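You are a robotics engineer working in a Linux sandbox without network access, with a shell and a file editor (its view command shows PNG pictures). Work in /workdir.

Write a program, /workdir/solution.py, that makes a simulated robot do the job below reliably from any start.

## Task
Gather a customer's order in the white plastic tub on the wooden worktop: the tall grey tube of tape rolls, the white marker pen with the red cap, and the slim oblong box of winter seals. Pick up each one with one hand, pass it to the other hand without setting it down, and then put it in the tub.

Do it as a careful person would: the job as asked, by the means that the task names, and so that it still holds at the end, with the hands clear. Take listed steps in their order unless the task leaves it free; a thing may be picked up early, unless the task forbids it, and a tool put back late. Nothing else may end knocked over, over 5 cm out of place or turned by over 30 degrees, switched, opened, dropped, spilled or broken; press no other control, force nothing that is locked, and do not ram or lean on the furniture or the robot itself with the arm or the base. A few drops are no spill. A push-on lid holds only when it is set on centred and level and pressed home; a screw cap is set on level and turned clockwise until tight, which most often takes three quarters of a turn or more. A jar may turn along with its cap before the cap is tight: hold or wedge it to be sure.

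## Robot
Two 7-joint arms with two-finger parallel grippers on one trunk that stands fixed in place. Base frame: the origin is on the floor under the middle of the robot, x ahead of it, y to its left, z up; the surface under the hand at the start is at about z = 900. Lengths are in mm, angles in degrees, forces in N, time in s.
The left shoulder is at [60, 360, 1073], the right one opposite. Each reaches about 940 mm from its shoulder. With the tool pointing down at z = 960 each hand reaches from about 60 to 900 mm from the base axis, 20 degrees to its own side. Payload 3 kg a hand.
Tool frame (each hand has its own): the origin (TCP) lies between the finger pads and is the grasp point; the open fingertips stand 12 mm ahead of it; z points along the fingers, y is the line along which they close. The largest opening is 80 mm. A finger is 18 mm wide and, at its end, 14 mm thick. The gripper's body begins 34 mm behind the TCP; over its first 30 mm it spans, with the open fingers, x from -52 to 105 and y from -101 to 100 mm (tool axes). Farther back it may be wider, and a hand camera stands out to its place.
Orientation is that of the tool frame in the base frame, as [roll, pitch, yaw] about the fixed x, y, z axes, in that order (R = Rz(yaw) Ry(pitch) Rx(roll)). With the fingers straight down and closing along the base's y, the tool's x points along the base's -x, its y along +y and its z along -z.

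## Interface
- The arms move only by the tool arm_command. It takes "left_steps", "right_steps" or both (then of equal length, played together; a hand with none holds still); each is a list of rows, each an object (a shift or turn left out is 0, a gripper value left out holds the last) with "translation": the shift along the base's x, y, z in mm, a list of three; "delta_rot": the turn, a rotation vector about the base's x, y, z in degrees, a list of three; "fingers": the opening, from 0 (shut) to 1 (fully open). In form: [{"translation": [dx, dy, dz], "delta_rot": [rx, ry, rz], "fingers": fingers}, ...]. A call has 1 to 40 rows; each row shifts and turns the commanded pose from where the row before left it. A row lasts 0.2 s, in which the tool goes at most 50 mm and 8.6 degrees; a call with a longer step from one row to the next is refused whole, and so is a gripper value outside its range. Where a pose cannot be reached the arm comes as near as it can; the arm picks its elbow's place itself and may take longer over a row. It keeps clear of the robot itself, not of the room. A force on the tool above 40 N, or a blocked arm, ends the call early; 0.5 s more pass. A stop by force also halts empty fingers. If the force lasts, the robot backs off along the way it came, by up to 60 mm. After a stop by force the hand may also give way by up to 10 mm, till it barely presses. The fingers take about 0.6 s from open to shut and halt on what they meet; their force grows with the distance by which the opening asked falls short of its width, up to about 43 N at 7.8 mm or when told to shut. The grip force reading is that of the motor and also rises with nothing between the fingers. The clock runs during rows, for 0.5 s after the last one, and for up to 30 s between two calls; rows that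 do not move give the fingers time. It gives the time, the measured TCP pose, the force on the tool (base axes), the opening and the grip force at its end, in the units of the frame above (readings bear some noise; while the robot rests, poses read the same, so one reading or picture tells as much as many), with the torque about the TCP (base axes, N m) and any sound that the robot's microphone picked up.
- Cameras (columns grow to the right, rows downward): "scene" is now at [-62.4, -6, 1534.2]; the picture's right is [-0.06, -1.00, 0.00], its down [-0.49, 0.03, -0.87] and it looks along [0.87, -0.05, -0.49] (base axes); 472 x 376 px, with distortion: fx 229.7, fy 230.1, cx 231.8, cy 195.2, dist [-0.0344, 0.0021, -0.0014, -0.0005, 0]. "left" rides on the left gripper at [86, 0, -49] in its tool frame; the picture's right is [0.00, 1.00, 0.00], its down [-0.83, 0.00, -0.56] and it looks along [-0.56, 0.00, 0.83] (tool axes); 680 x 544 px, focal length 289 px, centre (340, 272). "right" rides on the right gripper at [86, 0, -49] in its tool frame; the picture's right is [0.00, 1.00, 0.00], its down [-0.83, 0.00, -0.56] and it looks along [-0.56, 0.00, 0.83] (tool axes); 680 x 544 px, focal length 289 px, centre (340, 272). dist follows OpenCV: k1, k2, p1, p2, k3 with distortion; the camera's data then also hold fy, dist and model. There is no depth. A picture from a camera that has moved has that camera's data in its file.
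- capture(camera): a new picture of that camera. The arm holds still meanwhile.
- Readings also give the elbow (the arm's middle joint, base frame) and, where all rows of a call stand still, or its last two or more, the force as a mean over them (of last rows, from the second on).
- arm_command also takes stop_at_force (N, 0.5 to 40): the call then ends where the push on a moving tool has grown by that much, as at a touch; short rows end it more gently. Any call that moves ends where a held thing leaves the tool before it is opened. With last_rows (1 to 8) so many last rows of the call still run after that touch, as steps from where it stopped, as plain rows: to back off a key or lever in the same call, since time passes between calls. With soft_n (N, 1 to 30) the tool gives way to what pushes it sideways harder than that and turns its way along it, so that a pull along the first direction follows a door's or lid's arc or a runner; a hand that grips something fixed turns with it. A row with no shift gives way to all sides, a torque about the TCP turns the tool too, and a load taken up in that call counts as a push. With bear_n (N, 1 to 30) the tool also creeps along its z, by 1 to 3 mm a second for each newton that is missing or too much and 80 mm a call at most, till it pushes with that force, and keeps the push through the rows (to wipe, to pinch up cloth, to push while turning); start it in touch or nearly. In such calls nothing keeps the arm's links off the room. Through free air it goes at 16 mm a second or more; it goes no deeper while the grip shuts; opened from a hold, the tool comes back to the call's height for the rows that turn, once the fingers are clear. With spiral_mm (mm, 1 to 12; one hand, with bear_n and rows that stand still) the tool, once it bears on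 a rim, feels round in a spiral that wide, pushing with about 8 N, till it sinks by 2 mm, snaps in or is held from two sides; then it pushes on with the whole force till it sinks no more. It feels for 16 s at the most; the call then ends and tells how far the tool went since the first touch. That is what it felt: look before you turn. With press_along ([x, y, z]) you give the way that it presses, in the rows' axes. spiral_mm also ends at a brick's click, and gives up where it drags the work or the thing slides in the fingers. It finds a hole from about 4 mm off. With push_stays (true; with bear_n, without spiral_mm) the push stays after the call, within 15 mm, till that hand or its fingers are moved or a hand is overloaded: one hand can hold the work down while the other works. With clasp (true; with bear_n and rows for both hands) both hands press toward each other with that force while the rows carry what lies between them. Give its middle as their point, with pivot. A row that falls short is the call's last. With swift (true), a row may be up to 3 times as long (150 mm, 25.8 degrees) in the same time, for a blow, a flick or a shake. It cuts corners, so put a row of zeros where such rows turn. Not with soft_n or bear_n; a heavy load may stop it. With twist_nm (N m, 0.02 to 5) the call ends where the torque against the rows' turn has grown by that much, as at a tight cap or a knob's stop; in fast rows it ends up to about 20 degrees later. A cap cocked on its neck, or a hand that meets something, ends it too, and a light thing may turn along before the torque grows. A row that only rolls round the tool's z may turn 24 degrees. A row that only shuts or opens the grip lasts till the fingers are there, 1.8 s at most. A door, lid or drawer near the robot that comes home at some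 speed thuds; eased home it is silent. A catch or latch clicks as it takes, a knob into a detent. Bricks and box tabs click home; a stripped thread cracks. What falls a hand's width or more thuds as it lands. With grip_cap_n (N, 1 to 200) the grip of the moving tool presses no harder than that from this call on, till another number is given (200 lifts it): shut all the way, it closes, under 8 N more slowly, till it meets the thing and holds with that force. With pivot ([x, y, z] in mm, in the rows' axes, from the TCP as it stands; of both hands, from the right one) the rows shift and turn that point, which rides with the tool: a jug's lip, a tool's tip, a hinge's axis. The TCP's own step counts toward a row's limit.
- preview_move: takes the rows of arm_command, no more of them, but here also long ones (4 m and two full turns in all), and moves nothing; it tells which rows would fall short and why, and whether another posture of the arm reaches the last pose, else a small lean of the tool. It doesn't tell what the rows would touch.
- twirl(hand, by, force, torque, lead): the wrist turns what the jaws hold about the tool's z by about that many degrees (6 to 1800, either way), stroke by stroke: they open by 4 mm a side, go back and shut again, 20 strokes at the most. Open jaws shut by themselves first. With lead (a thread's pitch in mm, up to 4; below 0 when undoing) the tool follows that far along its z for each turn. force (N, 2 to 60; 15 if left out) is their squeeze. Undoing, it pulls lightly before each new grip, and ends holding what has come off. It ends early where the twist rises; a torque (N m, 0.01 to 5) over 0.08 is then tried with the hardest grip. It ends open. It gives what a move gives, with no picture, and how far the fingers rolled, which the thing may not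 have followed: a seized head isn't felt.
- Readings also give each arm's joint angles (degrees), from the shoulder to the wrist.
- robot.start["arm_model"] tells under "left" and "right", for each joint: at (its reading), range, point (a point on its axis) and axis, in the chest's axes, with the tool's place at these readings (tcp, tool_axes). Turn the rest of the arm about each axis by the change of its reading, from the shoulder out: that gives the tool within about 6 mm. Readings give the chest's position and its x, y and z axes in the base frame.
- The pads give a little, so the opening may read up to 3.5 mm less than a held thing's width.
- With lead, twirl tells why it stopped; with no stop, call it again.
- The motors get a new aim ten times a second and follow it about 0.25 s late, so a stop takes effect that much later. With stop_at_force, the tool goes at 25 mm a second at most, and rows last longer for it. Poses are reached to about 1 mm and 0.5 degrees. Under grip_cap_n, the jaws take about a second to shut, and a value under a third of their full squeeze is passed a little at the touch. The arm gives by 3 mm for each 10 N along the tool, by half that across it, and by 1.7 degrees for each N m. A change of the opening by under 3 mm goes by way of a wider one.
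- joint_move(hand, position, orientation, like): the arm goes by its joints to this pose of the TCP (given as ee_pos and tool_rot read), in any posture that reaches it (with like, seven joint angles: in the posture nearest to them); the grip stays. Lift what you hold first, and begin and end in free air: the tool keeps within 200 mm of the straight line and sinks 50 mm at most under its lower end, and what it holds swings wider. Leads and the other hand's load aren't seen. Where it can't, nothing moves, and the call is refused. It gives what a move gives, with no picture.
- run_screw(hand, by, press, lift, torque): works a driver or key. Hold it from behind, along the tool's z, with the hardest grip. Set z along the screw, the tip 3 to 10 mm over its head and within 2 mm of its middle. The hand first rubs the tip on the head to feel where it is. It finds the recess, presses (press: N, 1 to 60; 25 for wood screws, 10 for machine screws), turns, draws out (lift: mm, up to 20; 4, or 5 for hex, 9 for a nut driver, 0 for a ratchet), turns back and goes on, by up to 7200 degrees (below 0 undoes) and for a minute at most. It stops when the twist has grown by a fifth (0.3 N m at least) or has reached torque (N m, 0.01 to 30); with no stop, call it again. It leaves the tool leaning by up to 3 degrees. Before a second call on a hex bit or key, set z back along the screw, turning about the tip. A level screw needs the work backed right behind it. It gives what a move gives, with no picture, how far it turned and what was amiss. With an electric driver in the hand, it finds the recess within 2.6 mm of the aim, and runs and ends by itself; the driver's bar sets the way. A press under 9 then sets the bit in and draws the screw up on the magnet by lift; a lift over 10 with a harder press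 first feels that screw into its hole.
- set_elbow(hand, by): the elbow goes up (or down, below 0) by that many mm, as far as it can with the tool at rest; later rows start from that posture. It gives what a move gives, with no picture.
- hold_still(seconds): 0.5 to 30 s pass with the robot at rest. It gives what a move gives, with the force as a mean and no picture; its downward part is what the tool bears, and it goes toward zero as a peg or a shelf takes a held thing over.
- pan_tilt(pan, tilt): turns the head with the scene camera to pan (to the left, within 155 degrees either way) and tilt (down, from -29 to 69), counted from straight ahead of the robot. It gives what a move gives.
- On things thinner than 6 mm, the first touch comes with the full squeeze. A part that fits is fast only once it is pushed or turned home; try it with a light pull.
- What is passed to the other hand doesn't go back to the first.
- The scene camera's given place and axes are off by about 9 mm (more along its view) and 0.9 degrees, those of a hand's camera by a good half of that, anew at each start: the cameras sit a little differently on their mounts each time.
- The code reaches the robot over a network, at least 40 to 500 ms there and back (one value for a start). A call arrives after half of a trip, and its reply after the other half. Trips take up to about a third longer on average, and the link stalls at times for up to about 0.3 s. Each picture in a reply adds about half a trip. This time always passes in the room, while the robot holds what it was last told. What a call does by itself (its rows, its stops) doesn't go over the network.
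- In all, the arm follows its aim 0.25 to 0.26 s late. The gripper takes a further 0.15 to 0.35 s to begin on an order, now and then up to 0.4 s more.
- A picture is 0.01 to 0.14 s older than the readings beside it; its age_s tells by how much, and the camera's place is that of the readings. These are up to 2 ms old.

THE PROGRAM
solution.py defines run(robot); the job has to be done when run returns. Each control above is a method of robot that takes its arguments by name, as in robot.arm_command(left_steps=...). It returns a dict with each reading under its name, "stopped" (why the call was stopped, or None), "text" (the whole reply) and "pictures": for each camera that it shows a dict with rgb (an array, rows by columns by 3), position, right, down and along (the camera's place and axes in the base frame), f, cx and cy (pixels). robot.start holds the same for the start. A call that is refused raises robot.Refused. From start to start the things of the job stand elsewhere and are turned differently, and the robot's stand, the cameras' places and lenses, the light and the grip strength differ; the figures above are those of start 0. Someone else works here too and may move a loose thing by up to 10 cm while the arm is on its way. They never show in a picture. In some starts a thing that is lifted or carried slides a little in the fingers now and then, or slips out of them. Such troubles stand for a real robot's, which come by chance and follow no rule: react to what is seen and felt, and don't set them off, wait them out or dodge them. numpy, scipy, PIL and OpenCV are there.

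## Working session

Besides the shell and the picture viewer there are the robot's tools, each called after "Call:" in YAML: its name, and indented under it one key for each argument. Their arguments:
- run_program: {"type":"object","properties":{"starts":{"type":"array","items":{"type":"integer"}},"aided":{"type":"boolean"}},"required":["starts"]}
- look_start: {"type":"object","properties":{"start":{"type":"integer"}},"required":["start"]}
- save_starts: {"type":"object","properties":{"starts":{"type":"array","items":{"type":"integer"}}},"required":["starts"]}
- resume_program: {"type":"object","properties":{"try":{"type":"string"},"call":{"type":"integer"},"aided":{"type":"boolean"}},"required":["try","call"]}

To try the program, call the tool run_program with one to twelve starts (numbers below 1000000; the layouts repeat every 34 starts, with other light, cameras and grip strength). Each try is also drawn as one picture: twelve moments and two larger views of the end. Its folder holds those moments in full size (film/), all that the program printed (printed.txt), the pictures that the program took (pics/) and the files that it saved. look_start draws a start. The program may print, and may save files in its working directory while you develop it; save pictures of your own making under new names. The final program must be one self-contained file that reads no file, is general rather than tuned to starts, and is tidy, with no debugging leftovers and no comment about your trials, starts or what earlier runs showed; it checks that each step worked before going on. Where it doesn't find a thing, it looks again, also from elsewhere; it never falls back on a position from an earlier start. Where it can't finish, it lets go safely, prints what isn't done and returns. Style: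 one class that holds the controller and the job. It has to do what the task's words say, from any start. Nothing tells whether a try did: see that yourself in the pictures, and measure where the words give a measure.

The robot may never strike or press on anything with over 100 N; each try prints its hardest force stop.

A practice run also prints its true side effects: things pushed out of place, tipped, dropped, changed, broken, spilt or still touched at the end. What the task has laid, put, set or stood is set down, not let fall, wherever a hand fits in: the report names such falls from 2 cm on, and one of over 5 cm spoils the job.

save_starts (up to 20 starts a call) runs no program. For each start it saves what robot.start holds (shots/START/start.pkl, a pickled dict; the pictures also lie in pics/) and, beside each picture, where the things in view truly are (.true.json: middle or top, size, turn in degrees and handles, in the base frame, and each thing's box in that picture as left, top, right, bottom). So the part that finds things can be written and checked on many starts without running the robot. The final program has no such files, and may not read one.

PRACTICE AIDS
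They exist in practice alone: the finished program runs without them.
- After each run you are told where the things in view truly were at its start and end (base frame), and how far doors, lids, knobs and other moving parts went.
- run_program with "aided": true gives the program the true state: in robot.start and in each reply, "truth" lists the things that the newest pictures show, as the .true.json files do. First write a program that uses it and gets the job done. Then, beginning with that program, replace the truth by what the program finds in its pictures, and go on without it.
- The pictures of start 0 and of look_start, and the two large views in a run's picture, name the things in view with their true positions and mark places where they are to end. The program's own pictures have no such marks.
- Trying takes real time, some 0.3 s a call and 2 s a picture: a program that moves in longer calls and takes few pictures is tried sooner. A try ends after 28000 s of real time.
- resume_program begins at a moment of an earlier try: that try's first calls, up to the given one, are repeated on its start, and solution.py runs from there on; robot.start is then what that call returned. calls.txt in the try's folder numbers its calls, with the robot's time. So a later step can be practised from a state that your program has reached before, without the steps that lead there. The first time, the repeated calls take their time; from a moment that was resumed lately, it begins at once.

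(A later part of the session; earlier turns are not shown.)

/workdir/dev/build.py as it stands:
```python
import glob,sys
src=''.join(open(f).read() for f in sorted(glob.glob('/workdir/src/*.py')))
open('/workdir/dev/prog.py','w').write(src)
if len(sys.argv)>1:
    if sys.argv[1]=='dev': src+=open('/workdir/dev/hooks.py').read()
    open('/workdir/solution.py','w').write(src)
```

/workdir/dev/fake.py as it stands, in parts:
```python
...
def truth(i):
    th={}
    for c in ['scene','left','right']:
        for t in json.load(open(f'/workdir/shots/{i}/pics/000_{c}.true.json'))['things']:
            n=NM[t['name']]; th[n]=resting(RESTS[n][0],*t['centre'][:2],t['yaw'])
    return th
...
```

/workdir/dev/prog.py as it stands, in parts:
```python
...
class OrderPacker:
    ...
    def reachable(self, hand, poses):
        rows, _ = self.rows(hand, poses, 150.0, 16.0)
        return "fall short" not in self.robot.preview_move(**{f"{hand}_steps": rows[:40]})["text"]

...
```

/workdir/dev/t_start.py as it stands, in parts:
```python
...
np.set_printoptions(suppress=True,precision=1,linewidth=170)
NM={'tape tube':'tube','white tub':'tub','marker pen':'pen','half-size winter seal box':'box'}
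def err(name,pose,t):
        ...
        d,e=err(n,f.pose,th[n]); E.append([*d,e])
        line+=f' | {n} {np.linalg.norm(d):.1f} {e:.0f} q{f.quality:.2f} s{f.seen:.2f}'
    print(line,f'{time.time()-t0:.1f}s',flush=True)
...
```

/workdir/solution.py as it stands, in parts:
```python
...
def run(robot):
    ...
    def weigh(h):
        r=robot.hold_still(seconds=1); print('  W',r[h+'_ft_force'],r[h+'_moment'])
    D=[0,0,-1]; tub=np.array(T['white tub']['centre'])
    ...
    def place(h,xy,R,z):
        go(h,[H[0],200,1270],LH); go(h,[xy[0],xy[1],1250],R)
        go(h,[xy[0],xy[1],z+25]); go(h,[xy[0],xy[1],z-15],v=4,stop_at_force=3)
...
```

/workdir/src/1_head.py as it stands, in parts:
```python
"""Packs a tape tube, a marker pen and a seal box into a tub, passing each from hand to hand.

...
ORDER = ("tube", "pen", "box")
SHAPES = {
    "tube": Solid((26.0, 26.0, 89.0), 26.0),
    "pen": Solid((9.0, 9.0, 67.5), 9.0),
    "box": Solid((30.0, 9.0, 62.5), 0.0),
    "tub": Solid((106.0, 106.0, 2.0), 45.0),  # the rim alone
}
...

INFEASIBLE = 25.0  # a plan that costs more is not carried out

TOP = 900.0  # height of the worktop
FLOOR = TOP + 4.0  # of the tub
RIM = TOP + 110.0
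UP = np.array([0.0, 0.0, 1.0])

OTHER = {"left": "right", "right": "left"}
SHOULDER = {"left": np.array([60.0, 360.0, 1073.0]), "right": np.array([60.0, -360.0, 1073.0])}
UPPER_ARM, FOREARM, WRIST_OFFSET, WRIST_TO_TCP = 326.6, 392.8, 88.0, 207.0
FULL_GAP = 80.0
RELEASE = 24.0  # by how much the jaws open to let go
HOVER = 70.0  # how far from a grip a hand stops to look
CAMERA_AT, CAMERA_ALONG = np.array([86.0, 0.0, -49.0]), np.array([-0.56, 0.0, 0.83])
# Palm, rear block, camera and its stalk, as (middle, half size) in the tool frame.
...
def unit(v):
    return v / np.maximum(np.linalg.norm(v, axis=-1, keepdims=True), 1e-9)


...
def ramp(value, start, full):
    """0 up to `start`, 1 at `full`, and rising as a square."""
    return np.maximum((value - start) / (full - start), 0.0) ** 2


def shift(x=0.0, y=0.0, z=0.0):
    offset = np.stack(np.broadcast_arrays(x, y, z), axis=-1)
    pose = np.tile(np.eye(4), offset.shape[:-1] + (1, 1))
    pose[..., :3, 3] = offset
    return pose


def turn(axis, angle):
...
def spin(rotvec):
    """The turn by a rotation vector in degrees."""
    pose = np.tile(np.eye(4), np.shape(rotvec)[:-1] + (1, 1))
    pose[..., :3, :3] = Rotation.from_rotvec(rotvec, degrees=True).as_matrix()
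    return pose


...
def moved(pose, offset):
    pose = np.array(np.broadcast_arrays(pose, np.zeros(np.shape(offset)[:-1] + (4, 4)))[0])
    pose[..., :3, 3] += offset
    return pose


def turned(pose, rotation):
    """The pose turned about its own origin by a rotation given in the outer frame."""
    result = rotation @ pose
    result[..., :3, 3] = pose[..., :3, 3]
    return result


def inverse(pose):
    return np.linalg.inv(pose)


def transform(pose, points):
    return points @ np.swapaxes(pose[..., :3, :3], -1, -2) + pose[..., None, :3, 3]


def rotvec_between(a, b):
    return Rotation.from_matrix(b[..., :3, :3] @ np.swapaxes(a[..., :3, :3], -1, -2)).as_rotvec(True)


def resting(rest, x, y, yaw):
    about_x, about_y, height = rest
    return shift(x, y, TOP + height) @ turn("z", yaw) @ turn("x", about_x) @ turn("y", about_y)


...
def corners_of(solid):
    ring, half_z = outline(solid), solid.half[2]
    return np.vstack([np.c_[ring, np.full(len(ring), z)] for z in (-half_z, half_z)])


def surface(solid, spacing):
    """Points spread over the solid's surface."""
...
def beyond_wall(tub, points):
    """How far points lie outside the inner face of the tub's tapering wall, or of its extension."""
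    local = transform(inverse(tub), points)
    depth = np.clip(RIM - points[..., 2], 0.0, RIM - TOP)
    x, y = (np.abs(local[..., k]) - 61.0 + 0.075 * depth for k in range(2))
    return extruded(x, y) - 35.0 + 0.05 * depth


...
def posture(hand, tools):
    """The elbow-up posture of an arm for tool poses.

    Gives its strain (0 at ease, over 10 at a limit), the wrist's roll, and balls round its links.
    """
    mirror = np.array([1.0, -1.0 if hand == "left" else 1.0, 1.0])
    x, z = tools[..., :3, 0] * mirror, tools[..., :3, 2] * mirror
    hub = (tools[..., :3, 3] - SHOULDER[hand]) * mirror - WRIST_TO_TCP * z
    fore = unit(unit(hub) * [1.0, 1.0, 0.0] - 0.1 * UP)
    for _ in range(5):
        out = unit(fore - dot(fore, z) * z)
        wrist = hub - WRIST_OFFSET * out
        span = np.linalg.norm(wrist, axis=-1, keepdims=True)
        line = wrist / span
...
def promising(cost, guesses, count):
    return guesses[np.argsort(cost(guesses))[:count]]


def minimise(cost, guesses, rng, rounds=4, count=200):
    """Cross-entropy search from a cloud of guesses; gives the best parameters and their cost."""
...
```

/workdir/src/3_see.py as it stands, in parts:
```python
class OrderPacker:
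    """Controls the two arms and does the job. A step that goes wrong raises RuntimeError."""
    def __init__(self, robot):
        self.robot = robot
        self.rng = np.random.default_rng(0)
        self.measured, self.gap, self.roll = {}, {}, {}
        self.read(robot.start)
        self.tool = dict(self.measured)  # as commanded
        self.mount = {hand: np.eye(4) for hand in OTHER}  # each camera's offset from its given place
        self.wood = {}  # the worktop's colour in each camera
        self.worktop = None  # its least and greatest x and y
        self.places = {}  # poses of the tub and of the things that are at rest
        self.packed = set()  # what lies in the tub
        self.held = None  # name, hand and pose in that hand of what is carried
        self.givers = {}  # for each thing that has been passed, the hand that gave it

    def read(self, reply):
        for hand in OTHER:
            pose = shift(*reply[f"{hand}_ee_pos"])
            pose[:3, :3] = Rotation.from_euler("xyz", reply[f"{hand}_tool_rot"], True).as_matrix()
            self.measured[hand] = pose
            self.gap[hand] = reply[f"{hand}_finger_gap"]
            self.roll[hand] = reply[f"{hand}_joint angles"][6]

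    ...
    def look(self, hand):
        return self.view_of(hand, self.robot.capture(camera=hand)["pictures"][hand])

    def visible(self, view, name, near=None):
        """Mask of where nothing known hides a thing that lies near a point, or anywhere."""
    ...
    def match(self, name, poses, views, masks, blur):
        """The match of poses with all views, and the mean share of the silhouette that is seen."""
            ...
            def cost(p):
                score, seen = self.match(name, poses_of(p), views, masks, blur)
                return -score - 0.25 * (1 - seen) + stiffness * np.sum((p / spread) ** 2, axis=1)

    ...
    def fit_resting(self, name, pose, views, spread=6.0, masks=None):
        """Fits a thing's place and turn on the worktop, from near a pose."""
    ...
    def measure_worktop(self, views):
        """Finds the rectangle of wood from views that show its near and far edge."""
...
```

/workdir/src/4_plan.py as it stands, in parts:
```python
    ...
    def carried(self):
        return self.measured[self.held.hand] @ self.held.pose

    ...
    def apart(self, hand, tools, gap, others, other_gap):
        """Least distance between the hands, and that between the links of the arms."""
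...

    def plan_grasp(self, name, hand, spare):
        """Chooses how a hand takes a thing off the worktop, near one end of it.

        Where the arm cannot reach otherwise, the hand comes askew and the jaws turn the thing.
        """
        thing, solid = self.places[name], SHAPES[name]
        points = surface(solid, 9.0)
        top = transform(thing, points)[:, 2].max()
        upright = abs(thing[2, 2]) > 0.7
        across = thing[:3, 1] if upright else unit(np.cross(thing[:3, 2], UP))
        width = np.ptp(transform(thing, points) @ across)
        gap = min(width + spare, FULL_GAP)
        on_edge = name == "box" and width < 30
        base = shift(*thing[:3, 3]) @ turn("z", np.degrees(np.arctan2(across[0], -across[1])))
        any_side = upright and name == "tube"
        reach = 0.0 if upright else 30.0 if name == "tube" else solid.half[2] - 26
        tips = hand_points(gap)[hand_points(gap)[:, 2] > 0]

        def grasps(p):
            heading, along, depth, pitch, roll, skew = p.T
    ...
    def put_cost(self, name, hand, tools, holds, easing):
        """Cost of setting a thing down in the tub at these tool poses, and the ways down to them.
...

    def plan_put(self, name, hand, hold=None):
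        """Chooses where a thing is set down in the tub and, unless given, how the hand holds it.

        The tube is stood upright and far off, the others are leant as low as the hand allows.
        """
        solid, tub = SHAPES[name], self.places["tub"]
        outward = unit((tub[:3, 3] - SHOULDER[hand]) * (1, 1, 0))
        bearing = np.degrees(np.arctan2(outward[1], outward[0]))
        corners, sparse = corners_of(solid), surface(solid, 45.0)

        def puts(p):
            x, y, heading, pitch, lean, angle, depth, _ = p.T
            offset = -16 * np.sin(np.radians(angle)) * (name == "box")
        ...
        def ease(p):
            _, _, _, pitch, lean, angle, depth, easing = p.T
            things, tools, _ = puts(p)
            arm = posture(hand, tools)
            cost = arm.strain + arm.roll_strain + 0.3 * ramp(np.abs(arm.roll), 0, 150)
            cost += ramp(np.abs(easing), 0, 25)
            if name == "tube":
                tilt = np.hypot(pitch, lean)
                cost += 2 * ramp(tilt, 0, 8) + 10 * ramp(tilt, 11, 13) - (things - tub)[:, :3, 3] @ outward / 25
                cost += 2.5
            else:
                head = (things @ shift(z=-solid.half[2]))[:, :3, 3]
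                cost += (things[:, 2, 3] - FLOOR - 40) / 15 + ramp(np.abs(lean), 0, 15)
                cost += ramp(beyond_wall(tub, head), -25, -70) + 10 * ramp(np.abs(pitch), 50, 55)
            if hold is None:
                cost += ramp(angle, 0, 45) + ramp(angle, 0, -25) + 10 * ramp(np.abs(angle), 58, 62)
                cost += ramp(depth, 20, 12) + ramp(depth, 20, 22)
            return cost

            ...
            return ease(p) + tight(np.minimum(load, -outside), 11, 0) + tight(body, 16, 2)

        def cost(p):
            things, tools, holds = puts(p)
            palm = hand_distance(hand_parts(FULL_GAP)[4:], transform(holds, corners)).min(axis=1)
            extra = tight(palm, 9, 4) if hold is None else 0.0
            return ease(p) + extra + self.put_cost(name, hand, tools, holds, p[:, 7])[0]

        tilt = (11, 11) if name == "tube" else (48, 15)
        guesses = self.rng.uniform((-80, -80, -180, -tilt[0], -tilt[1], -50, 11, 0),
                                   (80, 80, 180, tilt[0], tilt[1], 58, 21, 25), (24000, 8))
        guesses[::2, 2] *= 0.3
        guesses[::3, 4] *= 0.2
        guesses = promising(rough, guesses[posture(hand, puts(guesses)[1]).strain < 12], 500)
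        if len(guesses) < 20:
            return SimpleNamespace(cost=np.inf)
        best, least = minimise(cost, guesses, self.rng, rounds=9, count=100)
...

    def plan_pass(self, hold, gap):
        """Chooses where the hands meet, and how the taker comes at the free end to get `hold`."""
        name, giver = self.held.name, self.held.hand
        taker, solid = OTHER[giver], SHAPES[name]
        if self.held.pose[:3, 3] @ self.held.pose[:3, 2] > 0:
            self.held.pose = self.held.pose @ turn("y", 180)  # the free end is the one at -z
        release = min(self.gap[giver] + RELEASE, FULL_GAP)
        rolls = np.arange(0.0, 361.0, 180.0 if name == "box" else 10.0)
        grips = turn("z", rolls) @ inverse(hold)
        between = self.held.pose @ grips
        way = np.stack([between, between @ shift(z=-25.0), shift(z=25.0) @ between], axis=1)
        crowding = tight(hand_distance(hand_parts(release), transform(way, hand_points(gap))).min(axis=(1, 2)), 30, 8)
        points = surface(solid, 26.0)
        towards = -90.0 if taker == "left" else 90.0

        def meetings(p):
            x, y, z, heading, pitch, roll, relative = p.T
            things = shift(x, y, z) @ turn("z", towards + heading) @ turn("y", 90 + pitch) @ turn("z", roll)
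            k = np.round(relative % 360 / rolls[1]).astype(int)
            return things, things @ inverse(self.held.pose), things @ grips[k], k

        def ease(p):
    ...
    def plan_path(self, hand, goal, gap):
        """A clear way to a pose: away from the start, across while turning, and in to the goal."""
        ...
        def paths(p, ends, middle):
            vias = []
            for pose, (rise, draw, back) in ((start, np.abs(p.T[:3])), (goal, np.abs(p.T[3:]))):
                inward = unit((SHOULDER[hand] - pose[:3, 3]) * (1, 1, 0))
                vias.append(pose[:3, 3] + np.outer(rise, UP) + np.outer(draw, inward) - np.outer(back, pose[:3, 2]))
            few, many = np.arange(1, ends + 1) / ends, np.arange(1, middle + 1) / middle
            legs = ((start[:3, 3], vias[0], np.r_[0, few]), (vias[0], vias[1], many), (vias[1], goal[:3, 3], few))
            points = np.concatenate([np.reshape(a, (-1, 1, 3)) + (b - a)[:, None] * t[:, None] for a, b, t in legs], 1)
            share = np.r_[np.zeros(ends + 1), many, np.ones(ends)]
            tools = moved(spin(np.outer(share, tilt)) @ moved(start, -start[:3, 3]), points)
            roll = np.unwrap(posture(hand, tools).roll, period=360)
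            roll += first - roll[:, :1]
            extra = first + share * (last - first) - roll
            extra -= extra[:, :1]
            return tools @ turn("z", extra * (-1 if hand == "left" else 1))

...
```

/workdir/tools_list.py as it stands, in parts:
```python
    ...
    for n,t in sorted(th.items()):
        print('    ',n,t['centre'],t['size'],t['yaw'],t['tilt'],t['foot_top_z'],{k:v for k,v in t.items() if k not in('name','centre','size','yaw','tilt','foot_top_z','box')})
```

```bash
cd /workdir && python3 - <<'EOF'
import re
p='src/4_plan.py'; s=open(p).read()
s=s.replace('''    def plan_grasp(self, name, hand, spare):''','''    def plan_grasp(self, name, hand):''')
s=s.replace('''gap = min(width + spare, FULL_GAP)''','''gap = min(width + 40, FULL_GAP)''')
s=s.replace('''    def plan_put(self, name, hand, hold=None):
        """Chooses where a thing is set down in the tub and, unless given, how the hand holds it.

        The tube is stood upright and far off, the others are leant as low as the hand allows.
        """''','''    def plan_put(self, name, hand, hold=None, like=None):
        """Chooses where a thing is set down in the tub and, unless given, how the hand holds it.

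        The tube is stood upright and far off, the others are leant as low as the hand allows.
        With `like`, an earlier plan is adjusted where that will do.
        """''')
s=s.replace('''            if hold is None:
                cost += ramp(angle, 0, 45)''','''            for spot in self.blocked:
                cost += 3 * ramp(np.linalg.norm(tools[:, :2, 3] - spot, axis=1), 50, 15)
            if hold is None:
                cost += ramp(angle, 0, 45)''')
old=s[s.index("        tilt = (11, 11) if name"):s.index("    def plan_pass")]
new='''        def plan(guesses, cost):
            best, least = minimise(cost, guesses, self.rng, rounds=9, count=100)
            things, tools, holds = puts(best[None])
            _, way = self.put_cost(name, hand, tools, holds, best[None, 7])
            return SimpleNamespace(thing=things[0], hold=holds[0], way=way[0], choice=best, cost=least)

        if like is not None:
            spread = np.array([8.0, 8, 4, 4, 3, 1, 1, 3])
            adjusted = plan(like.choice + self.rng.normal(size=(100, 8)) * spread,
                            lambda p: cost(p) + 0.05 * np.sum(((p - like.choice) / spread) ** 2, axis=1))
            if adjusted.cost < min(like.cost + 4, INFEASIBLE):
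                return adjusted
        tilt = (11, 11) if name == "tube" else (48, 15)
        guesses = self.rng.uniform((-80, -80, -180, -tilt[0], -tilt[1], -50, 11, 0),
                                   (80, 80, 180, tilt[0], tilt[1], 58, 21, 25), (24000, 8))
        guesses[::2, 2] *= 0.3
        guesses[::3, 4] *= 0.2
        easiest = np.argsort(np.maximum(posture(hand, puts(guesses)[1]).strain, 12), kind="stable")[:12000]
        return plan(promising(rough, guesses[easiest], 500), cost)

'''
s=s.replace(old,new)
open(p,'w').write(s)

p='src/3_see.py'; s=open(p).read()
s=s.replace('''        self.givers = {}  # for each thing that has been passed, the hand that gave it
''','''        self.givers = {}  # for each thing that has been passed, the hand that gave it
        self.blocked = []  # spots over the tub where the way down was not free
''')
s+='''
    def search_tub(self, name, views, foot=None):
        """Looks for a thing that stands, leans or lies in the tub, with its foot near a spot if given."""
        tub, solid = self.places["tub"], SHAPES[name]
        corners = corners_of(solid)
        masks = [self.visible(view, name, np.r_[tub[:2, 3], FLOOR + 20]) for view in views]

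        def poses_of(p):
            x, y, heading, lean, roll = p.T
            poses = shift(x, y) @ turn("z", heading) @ turn("y", lean) @ turn("z", roll) @ shift(z=solid.half[2])
            poses[:, 2, 3] += FLOOR - transform(poses, corners)[..., 2].min(axis=1)
            return poses

        guesses = self.rng.uniform((-100, -100, -180, -10, 0), (100, 100, 180, 110, 180), (40000, 5))
        guesses[:, 3] = guesses[:, 3].clip(0, 90)
        guesses[:, 4] = 90 * np.round(guesses[:, 4] / 90)
        guesses[:, :2] = tub[:2, 3] + guesses[:, :2] if foot is None else foot[:2] + 0.35 * guesses[:, :2]
        points = transform(poses_of(guesses), surface(solid, 70.0 if name == "box" else 45.0))
        room = np.where(points[..., 2] < RIM, -beyond_wall(tub, points), 99.0).min(axis=1)
        guesses = guesses[(room > -4) & ((room < 8) | (guesses[:, 3] % 90 == 0))][:4000]
        score, _ = self.match(name, poses_of(guesses), views, masks, 4.0)
        fits = [self.fit(name, views, lambda p: poses_of(p + guess), (4, 4, 4, 3, 6), masks, 150)
                for guess in guesses[np.argsort(-score)[:3]]]
        return max(fits, key=lambda fit: fit.quality * min(fit.seen, 0.4))

    def recheck(self, views):
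        """Measures anew what rests on the worktop within view, and forgets what has left its place."""
        for name, pose in list(self.places.items()):
            masks = [self.visible(view, name, pose[:3, 3]) for view in views]
            if name in self.packed or self.match(name, pose[None], views, masks, 1.5)[1][0] * len(views) < 0.45:
                continue
            fit = self.fit_resting(name, pose, views, 6.0, masks)
            if fit.quality < RECOGNISED:
                del self.places[name]
            else:
                self.places[name] = fit.pose

    def measure_hold(self, views):
        """Measures how the carried thing sits in the jaws, where it can have slid and turned."""
        held = self.held

        def poses_of(p):
            x, y, z, roll, pitch, yaw = p.T
            return (self.measured[held.hand] @ shift(x, y, z) @ turn("y", pitch) @ turn("x", roll)
                    @ turn("z", yaw) @ held.pose)

        fit = self.fit(held.name, views, poses_of, (4, 1, 4, 0.7, 4, 0.7), stiffness=0.006)
        if fit.quality < 0.5:
            wide = self.fit(held.name, views, poses_of, (14, 1, 14, 0.7, 22, 0.7), count=2500, stiffness=0.006)
            fit = wide if wide.quality > fit.quality + 0.08 else fit
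        if fit.quality > 0.25:
            held.pose = inverse(self.measured[held.hand]) @ fit.pose
        return fit.quality > 0.25
'''
open(p,'w').write(s)

p='src/1_head.py'; s=open(p).read()
s=s.replace('''INFEASIBLE = 25.0  # a plan that costs more is not carried out
''','''RECOGNISED = 0.36  # the least quality of a fit that counts as the thing itself
INFEASIBLE = 25.0  # a plan that costs more is not carried out
''')
s=s.replace('''CAMERA_AT, CAMERA_ALONG = np.array([86.0, 0.0, -49.0]), np.array([-0.56, 0.0, 0.83])''','''CAMERA_AT = np.array([86.0, 0.0, -49.0])  # in the tool frame
# Where the left hand goes to look over the worktop (x, y, z, heading); the right one mirrors it.
VIEWPOINTS = ((570, 190, 1340, 0), (720, 220, 1300, 0), (600, 480, 1300, 0), (480, 150, 1250, -25))''')
s=s.replace('''def resting(rest''','''def near(a, b, length, angle):
    """Whether two poses differ by less than a length and an angle."""
    return np.linalg.norm((a - b)[:3, 3]) < length and np.linalg.norm(rotvec_between(a, b)) < angle


def resting(rest''').replace("def near(a, b","def close(a, b")
open(p,'w').write(s)
EOF
cat > src/5_move.py <<'EOF'

    # ------------------------------------------------------------ moving

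    def rows(self, hand, poses, step, angle=7.5):
        """Rows of arm_command along poses, and the pose at which each ends."""
        rows, ends, now = [], [], self.tool[hand]
        for pose, following in zip(poses, list(poses[1:]) + [None]):
            if following is not None and close(now, following, step, angle):
                continue
            offset, rotvec = (pose - now)[:3, 3], rotvec_between(now, pose)
            count = int(max(np.linalg.norm(offset) / step, np.linalg.norm(rotvec) / angle)) + 1
            for k in range(1, count + 1):
                rows.append({"translation": (offset / count).tolist(), "delta_rot": (rotvec / count).tolist()})
                ends.append(moved(turned(now, spin(rotvec * k / count)), offset * k / count))
            now = pose
        return rows, ends

    def command(self, hand, rows, end, **options):
        """Runs rows; tells whether they ran to their end. Raises if the carried thing is gone."""
        reply = self.robot.arm_command(**{f"{hand}_steps": rows}, **options)
        stopped = reply["stopped"]
        if stopped and self.held and "left the tool" in stopped:
            reply = self.robot.hold_still(seconds=0.5)
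        self.read(reply)
        arrived = close(self.measured[hand], end, 5.0, 2.0) and not stopped
        self.tool[hand] = end if arrived else self.measured[hand]
        if self.held and self.gap[self.held.hand] < 8:
            name, self.held = self.held.name, None
            raise RuntimeError(f"the {name} slipped out")
        return not stopped

    def follow(self, hand, poses, step=40.0, gap=None, **options):
        """Moves along poses; tells whether nothing stopped the hand."""
        rows, ends = self.rows(hand, poses, step)
        if gap is not None:
            rows[0]["fingers"] = gap / FULL_GAP
        for k in range(0, len(rows), 40):
            if not self.command(hand, rows[k:k + 40], ends[k:k + 40][-1], **options):
                return False
        return True

    def feel(self, hand, poses, step=5.0):
        """Moves slowly along poses, and stops at a touch."""
        return self.follow(hand, poses, step, stop_at_force=4.0)

    def set_gap(self, hand, gap):
        self.command(hand, [{"fingers": min(gap / FULL_GAP, 1.0)}], self.tool[hand])

    def reachable(self, hand, poses):
        rows, _ = self.rows(hand, poses, 150.0, 16.0)
        return "fall short" not in self.robot.preview_move(**{f"{hand}_steps": rows[:40]})["text"]

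    def travel(self, hand, goal, gap=None):
        """Goes to a pose through free air, opening the jaws to `gap` on the way."""
        carrying = self.held and self.held.hand == hand
        for _ in range(3):
            if close(self.measured[hand], goal, 4.0, 2.0):
                break
            path = self.plan_path(hand, goal, max(gap or 0.0, self.gap[hand]))
            if self.reachable(hand, path):
                self.follow(hand, path, 32.0 if carrying else 48.0, gap)
        if not close(self.measured[hand], goal, 8.0, 4.0):
            raise RuntimeError(f"the {hand} hand cannot get where it should")
        if gap is not None and abs(gap - self.gap[hand]) > 3:
            self.set_gap(hand, gap)

    def side_pose(self, hand, x, y, z, heading=0.0):
        """A pose with the fingers down, given for the left hand and mirrored for the right."""
        return shift(x, SIDE[hand] * y, z) @ turn("z", SIDE[hand] * heading) @ turn("y", 180)

    def park(self, hand):
        self.travel(hand, self.side_pose(hand, 500, 500, TOP + 340), FULL_GAP)

    def spread_hands(self, *spot):
        """Takes each hand to its own side, first the one that reaches farther across."""
        for hand in sorted(OTHER, key=lambda hand: SIDE[hand] * self.measured[hand][1, 3]):
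            self.travel(hand, self.side_pose(hand, *spot), FULL_GAP)

    def watch_tub(self, hand, way):
        """Puts the free hand where it sees into the tub and is clear of the other's way."""
        x, y = self.places["tub"][0, 3], SIDE[hand] * self.places["tub"][1, 3]
        for aside in (270, 330, 390):
            ahead = min(x - 60, 660)
            pose = self.side_pose(hand, ahead, y + aside, TOP + 350, np.degrees(np.arctan2(-aside, x - ahead)))
            if min(np.min(room) for room in self.apart(OTHER[hand], way, FULL_GAP, pose, FULL_GAP)) > 50:
                return self.travel(hand, pose, FULL_GAP)
EOF
cat > src/6_job.py <<'EOF'

    # ------------------------------------------------------------ the job

    def prepare(self):
        """Sets up the cameras and finds the worktop."""
        views = []
        for hand in OTHER:
            picture = self.robot.start["pictures"][hand]
            self.calibrate(hand, picture)
            views.append(self.view_of(hand, picture))
        self.measure_worktop(views)

    def survey(self, wanted):
        """Looks over the worktop, from one place after another until the wanted things are found."""
        for spot in VIEWPOINTS:
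            self.spread_hands(*spot)
            views = [self.look(hand) for hand in OTHER]
            self.recheck(views)
            for name in ("tub",) + ORDER:
                if name in self.places and name not in self.packed:
                    continue
                fit = self.search(name, views)
                if fit and fit.quality > RECOGNISED and fit.seen > 0.3:
                    self.places[name] = fit.pose
                    self.packed.discard(name)
            if all(name in self.places for name in wanted):
                return
        raise RuntimeError(f"the {next(name for name in wanted if name not in self.places)} is not seen")

    def choose_hands(self, name):
        """Plans a grasp with one hand and the putting down with the other; gives the giver and both."""
        options = []
        first = "right" if self.places[name][1, 3] < self.places["tub"][1, 3] else "left"
        for giver in [self.givers[name]] if name in self.givers else [first, OTHER[first]]:
            grasp, put = self.plan_grasp(name, giver), self.plan_put(name, OTHER[giver])
            options.append((grasp.cost + put.cost, giver, grasp, put))
            if options[-1][0] < 8:
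                break
        _, giver, grasp, put = min(options, key=lambda option: option[0])
        if max(grasp.cost, put.cost) > INFEASIBLE:
            raise RuntimeError(f"the {name} cannot be taken and put in the tub from where it is")
        return giver, grasp, put

    def pick(self, name):
        hand, grasp, put = self.choose_hands(name)
        self.park(OTHER[hand])
        for _ in range(3):
            self.travel(hand, grasp.tool @ shift(z=-HOVER), grasp.gap)
            before = dict(self.places)
            self.recheck([self.look(hand)])
            if self.places.keys() != before.keys():
                raise RuntimeError("something has been moved")
            if all(close(before[key], self.places[key], 8.0, 6.0) for key in before):
                break
            grasp = self.plan_grasp(name, hand)
        tool = self.places[name] @ inverse(before[name]) @ grasp.tool
        self.follow(hand, [tool @ shift(z=-55.0)], 20.0)
        self.feel(hand, [tool])
        if not close(self.measured[hand], tool, 5.0, 3.0):
            self.follow(hand, [tool @ shift(z=-HOVER)], 20.0)
            raise RuntimeError(f"the way to the {name} is not free")
        self.set_gap(hand, 0.0)
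        if abs(self.gap[hand] - grasp.width) > 7:
            self.set_gap(hand, grasp.gap)
            self.follow(hand, [tool @ shift(z=-HOVER)], 20.0)
            raise RuntimeError(f"the {name} is not in the jaws")
        del self.places[name]
        self.held = SimpleNamespace(name=name, hand=hand, pose=grasp.hold, passed=False, put=put)
        self.follow(hand, [moved(self.tool[hand], 35 * unit(2 * UP - tool[:3, 2]))], 12.0)
        self.measure_hold([self.look(hand)])

    def hand_over(self):
        held = self.held
        giver, taker = held.hand, OTHER[held.hand]
        width = 2 * SHAPES[held.name].half[1]
        gap = min(width + 34, FULL_GAP)
        meeting = self.plan_pass(held.put.hold, gap)
        if meeting.cost > INFEASIBLE:
            raise RuntimeError(f"the hands have no room to pass the {held.name}")
        self.travel(giver, meeting.giver)
        self.travel(taker, meeting.taker @ shift(z=-HOVER), gap)
        try:
            for _ in range(4):
                if not self.measure_hold([self.look(hand) for hand in OTHER]):
                    raise RuntimeError(f"the {held.name} is not made out in the jaws")
                goal = self.carried() @ meeting.grip
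                if close(self.measured[taker], goal, 4.0, 5.0):
                    break
                if self.apart(taker, goal, gap, self.measured[giver], self.gap[giver] + RELEASE)[0] < 4 \
                        or not close(meeting.taker, goal, 30.0, 15.0):
                    raise RuntimeError(f"the {held.name} has shifted in the jaws")
                behind = (inverse(goal) @ self.tool[taker])[2, 3]
                if behind < -45:
                    self.follow(taker, [goal @ shift(z=-45.0)], 15.0)
                if not self.feel(taker, [goal]):
                    raise RuntimeError(f"the way to the {held.name} is not free")
            self.set_gap(taker, 0.0)
            if abs(self.gap[taker] - width) > 7:
                self.set_gap(taker, gap)
                raise RuntimeError(f"the {taker} hand has missed the {held.name}")
        except RuntimeError:
            self.follow(taker, [self.tool[taker] @ shift(z=-40.0)], 15.0)
            raise
        held.pose = inverse(self.measured[taker]) @ self.carried() @ turn("y", 0)
        held.hand, held.passed = taker, True
        self.givers[held.name] = giver
        self.set_gap(giver, self.gap[giver] + RELEASE)
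        self.follow(giver, [self.tool[giver] @ shift(z=-HOVER)], 18.0)

    def put(self):
        held = self.held
        name, hand = held.name, held.hand
        self.park(OTHER[hand])
        for attempt in range(4):
            if "tub" not in self.places:
                raise RuntimeError("the tub has been moved")
            plan = held.put = self.plan_put(name, hand, held.pose, held.put)
            if plan.cost > INFEASIBLE:
                raise RuntimeError(f"the {name} does not go into the tub as it is held")
            if attempt and close(self.tool[hand], plan.way[0], 25.0, 12.0):
                break
            self.travel(hand, plan.way[0])
            self.watch_tub(OTHER[hand], plan.way)
            views = [self.look(each) for each in OTHER]
            self.measure_hold(views)
            self.recheck(views)
        self.travel(hand, plan.way[0])
        final = plan.way[-1]
        if self.feel(hand, list(plan.way[1:-1]) + [moved(final, 12 * UP)]):
            self.feel(hand, [moved(final, -8 * UP)], 2.0)
        if self.measured[hand][2, 3] - final[2, 3] > 25:
            self.blocked.append(final[:2, 3])
            higher = [pose for pose in plan.way[::-1] if pose[2, 3] > self.measured[hand][2, 3]]
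            self.follow(hand, higher, 12.0)
            raise RuntimeError(f"the way into the tub is not free for the {name}")
        foot = (self.carried() @ shift(z=SHAPES[name].half[2]))[:3, 3]
        self.places[name], self.held, self.blocked = self.carried(), None, []
        self.packed.add(name)
        self.set_gap(hand, self.gap[hand] + RELEASE)
        away = unit(UP - final[:3, 2])
        self.follow(hand, [moved(self.tool[hand], 40 * away), moved(self.tool[hand], 40 * away + 50 * UP)], 10.0)
        fit = self.search_tub(name, [self.look(each) for each in OTHER], foot)
        if fit.quality > 0.2:
            self.places[name] = fit.pose

    def pack(self, name):
        """Takes one thing through its steps, and starts over or tries again where one goes wrong."""
        for attempt in range(10):
            try:
                if not self.held:
                    if attempt or name not in self.places or "tub" not in self.places:
                        self.survey(("tub", name))
                    self.pick(name)
                if not self.held.passed:
                    self.hand_over()
                self.put()
                return
            except (RuntimeError, self.robot.Refused) as trouble:
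                print(f"Trying again: {trouble}.")

    def do_job(self):
        self.prepare()
        for name in ORDER:
            self.pack(name)
        self.survey(("tub",))
        print("Packed:", self.packed)


def run(robot):
    OrderPacker(robot).do_job()
EOF
python3 - <<'EOF'
p='/workdir/src/1_head.py'; s=open(p).read()
s=s.replace('''OTHER = {"left": "right", "right": "left"}
''','''OTHER = {"left": "right", "right": "left"}
SIDE = {"left": 1.0, "right": -1.0}
''')
s=s.replace('''mirror = np.array([1.0, -1.0 if hand == "left" else 1.0, 1.0])''','''mirror = np.array([1.0, -SIDE[hand], 1.0])''')
open(p,'w').write(s)
p='/workdir/src/4_plan.py'; s=open(p).read()
s=s.replace('''extra * (-1 if hand == "left" else 1)''','''-SIDE[hand] * extra''').replace('''towards = -90.0 if taker == "left" else 90.0''','''towards = -90.0 * SIDE[taker]''')
open(p,'w').write(s)
EOF
cat > dev/hooks.py <<'EOF'


# ================= development hooks =================
import pickle, copy, time, traceback
np.set_printoptions(suppress=True, precision=1, linewidth=200)
NM = {'tape tube': 'tube', 'white tub': 'tub', 'marker pen': 'pen', 'half-size winter seal box': 'box'}


class Spy:
    def __init__(s, robot):
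        s.r, s.Refused, s.start, s.time, s.truth, s.npic, s.last = robot, robot.Refused, robot.start, 0, {}, 0, robot.start
        s.note(robot.start); s.calls = 0; s.joints = []

    def note(s, r):
        s.time = r.get('time', s.time)
        s.seen = {NM[t['name']]: t for t in r.get('truth') or [] if t['name'] in NM}
        s.truth.update(s.seen)

    def __getattr__(s, k):
        def f(**kw):
            r = getattr(s.r, k)(**kw); s.calls += 1
            if k == 'capture':
                s.note(r); s.npic += 1
            elif k == 'preview_move':
                if 'fall short' in r['text']: log('PREVIEW', r['text'][:400])
            else:
                s.time = r.get('time', s.time); s.last = r
                for h in OTHER:
                    if h + '_steps' in kw or kw.get('hand') == h:
                        s.joints.append((h, r[h + '_ee_pos'], r[h + '_tool_rot'], r[h + '_joint angles'], r[h + '_elbow']))
                if r['stopped']: log('STOP', r['stopped'][:110], [r[h + '_ft_force'] for h in OTHER if h + '_steps' in kw])
            return r
        return f


LOG = []
def log(*a):
    LOG.append(f'{SPY.time:6.1f} c{SPY.calls:<3} ' + ' '.join(str(x) for x in a))
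    open('log.txt', 'a').write(LOG[-1] + '\n')


class Dev(OrderPacker):
    shots = []

    def err(s, name, pose):
        t = SPY.truth.get(name)
        if not t: return ''
        d = pose[:3, 3] - t['centre']
        if name == 'tub': d[2] = 0; e = (np.degrees(np.arctan2(pose[1, 0], pose[0, 0])) - t['yaw'] + 45) % 90 - 45
        elif name == 'tube': e = np.degrees(np.arccos(abs(pose[2, 2]))) - min(t['tilt'], 180 - t['tilt'])
        else: e = (np.degrees(np.arctan2(pose[1, 2], pose[0, 2])) - t['yaw'] + 90) % 180 - 90
        return f'err {d} {e:.0f}' + (' BIG' if np.linalg.norm(d) > 7 else '')

    def view_of(s, hand, picture):
        v = super().view_of(hand, picture)
        v.id = len(s.shots)
        s.shots.append(dict(hand=hand, picture={k: (cv2.imencode('.png', x)[1] if k == 'rgb' else x) for k, x in picture.items()}, truth=copy.deepcopy(SPY.truth),
                            state=s.state()))
        return v

    def state(s):
        return copy.deepcopy({k: x for k, x in s.__dict__.items() if k not in ('robot', 'rng', 'events')})

    def event(s, kind, views, **kw):
        s.events.append(dict(kind=kind, views=[v.id for v in views], state=s.state(), truth=copy.deepcopy(SPY.truth), **kw))

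    def calibrate(s, hand, picture):
        ok = super().calibrate(hand, picture)
        if not ok: log('CALIBRATION FAILED', hand)
        return ok

    def search(s, name, views):
        s.event('search', views, name=name); s.quiet = True
        f = super().search(name, views); s.quiet = False
        s.events[-1]['fit'] = f
        log('search', name, [v.id for v in views], *((f'q{f.quality:.2f} s{f.seen:.2f}', f.pose[:3, 3], s.err(name, f.pose)) if f else ('none',)))
        return f

    def search_tub(s, name, views, *a):
        s.event('search_tub', views, name=name, args=a); s.quiet = True
        f = super().search_tub(name, views, *a); s.quiet = False
        s.events[-1]['fit'] = f
        t = SPY.truth.get(name, {})
        log('in tub', name, [v.id for v in views], f'q{f.quality:.2f} s{f.seen:.2f}', f.pose[:3, 3], s.err(name, f.pose), t.get('tilt'), t.get('foot_top_z'))
        return f

    def recheck(s, views):
        s.event('recheck', views); return super().recheck(views)

    def measure_hold(s, views):
        s.event('hold', views); b = s.held.pose
        r = super().measure_hold(views)
        s.events[-1]['pose'] = s.carried()
        d = s.held.pose @ inverse(b)
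        log('hold', r, 'change', d[:3, 3], rotvec_between(np.eye(4), d))
        return r

    quiet = False
    def fit(s, name, views, *a, **k):
        f = super().fit(name, views, *a, **k)
        if not s.quiet: log('  fit', name, [v.id for v in views], f'q{f.quality:.2f} s{f.seen:.2f}', s.err(name, f.pose))
        return f

    def plan_grasp(s, name, hand):
        g = super().plan_grasp(name, hand)
        log('plan_grasp', name, hand, f'{g.cost:.1f}', g.tool[:3, 3], 'z', g.tool[:3, 2] * 100); return g

    def plan_put(s, name, hand, *a, **k):
        g = super().plan_put(name, hand, *a, **k)
        log('plan_put', name, hand, f'{g.cost:.1f}', g.choice); return g

    def plan_pass(s, *a):
        g = super().plan_pass(*a)
        log('plan_pass', f'{g.cost:.1f}', g.giver[:3, 3], g.giver[:3, 2] * 100, g.taker[:3, 3], g.taker[:3, 2] * 100); return g

    def set_gap(s, hand, gap):
        try: super().set_gap(hand, gap)
        finally: log('gap', hand, f'{gap:.0f} ->', s.gap[hand], 'F', SPY.last[hand + '_ft_force'], 'at', s.measured[hand][:3, 3])


def staged(k):
    def f(s, *a, **kw):
        log('==', k, *[x for x in a if isinstance(x, (str, tuple))])
        try: return getattr(OrderPacker, k)(s, *a, **kw)
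        except Exception as e:
            log('!!', k, repr(e)); raise
    return f
for k in ('survey', 'pick', 'hand_over', 'put', 'set_aside', 'unwind'):
    if hasattr(OrderPacker, k): setattr(Dev, k, staged(k))


def run(robot):
    global SPY
    SPY = Spy(robot); Dev.shots = []
    P = Dev(SPY); P.events = []
    try:
        P.do_job()
    except Exception:
        print(traceback.format_exc()[-900:]); log(traceback.format_exc())
    finally:
        pickle.dump(dict(shots=Dev.shots, events=P.events, joints=SPY.joints), open('dump.pkl', 'wb'))
        print('time', SPY.time, 'pics', SPY.npic, 'calls', SPY.calls, 'cpu', round(time.process_time()))
EOF
python3 dev/build.py dev && python3 -c "import solution"
```

```text
(no output)
```

Call:
run_program:
  starts: [84]
  aided: true

```text
start 84: the program ran to its end; ended at 334 s after 143 calls; force stops 0; side effects: none; picture: runs/006_start84/film.png
truly, at the start (base frame, mm): tape tube middle [618.0, -293.0, 989.0], turned 139.0 degrees; white tub middle [607.0, 290.0, 955.0], turned 70.0 degrees; marker pen middle [692.0, 4.0, 909.0], turned 168.0 degrees; half-size winter seal box middle [680.0, -145.0, 930.0], turned -170.0 degrees
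truly, at the end (base frame, mm): tape tube middle [668.0, 314.0, 993.0], turned 26.0 degrees; white tub middle [607.0, 290.0, 955.0], turned 70.0 degrees; marker pen middle [529.0, 251.0, 965.0], turned 47.0 degrees; half-size winter seal box middle [579.0, 298.0, 966.0], turned -70.0 degrees
truly, parts that move: top drawer slides from 0 (shut) to 475 (open) mm: 0 at the start, 0 to 0 on the way, 0 at the end; second drawer slides from 0 (shut) to 475 (open) mm: 0 at the start, 0 to 0 on the way, 0 at the end
Packed: {'pen', 'tube', 'box'}
time 333.0 pics 34 calls 143 cpu 66
```

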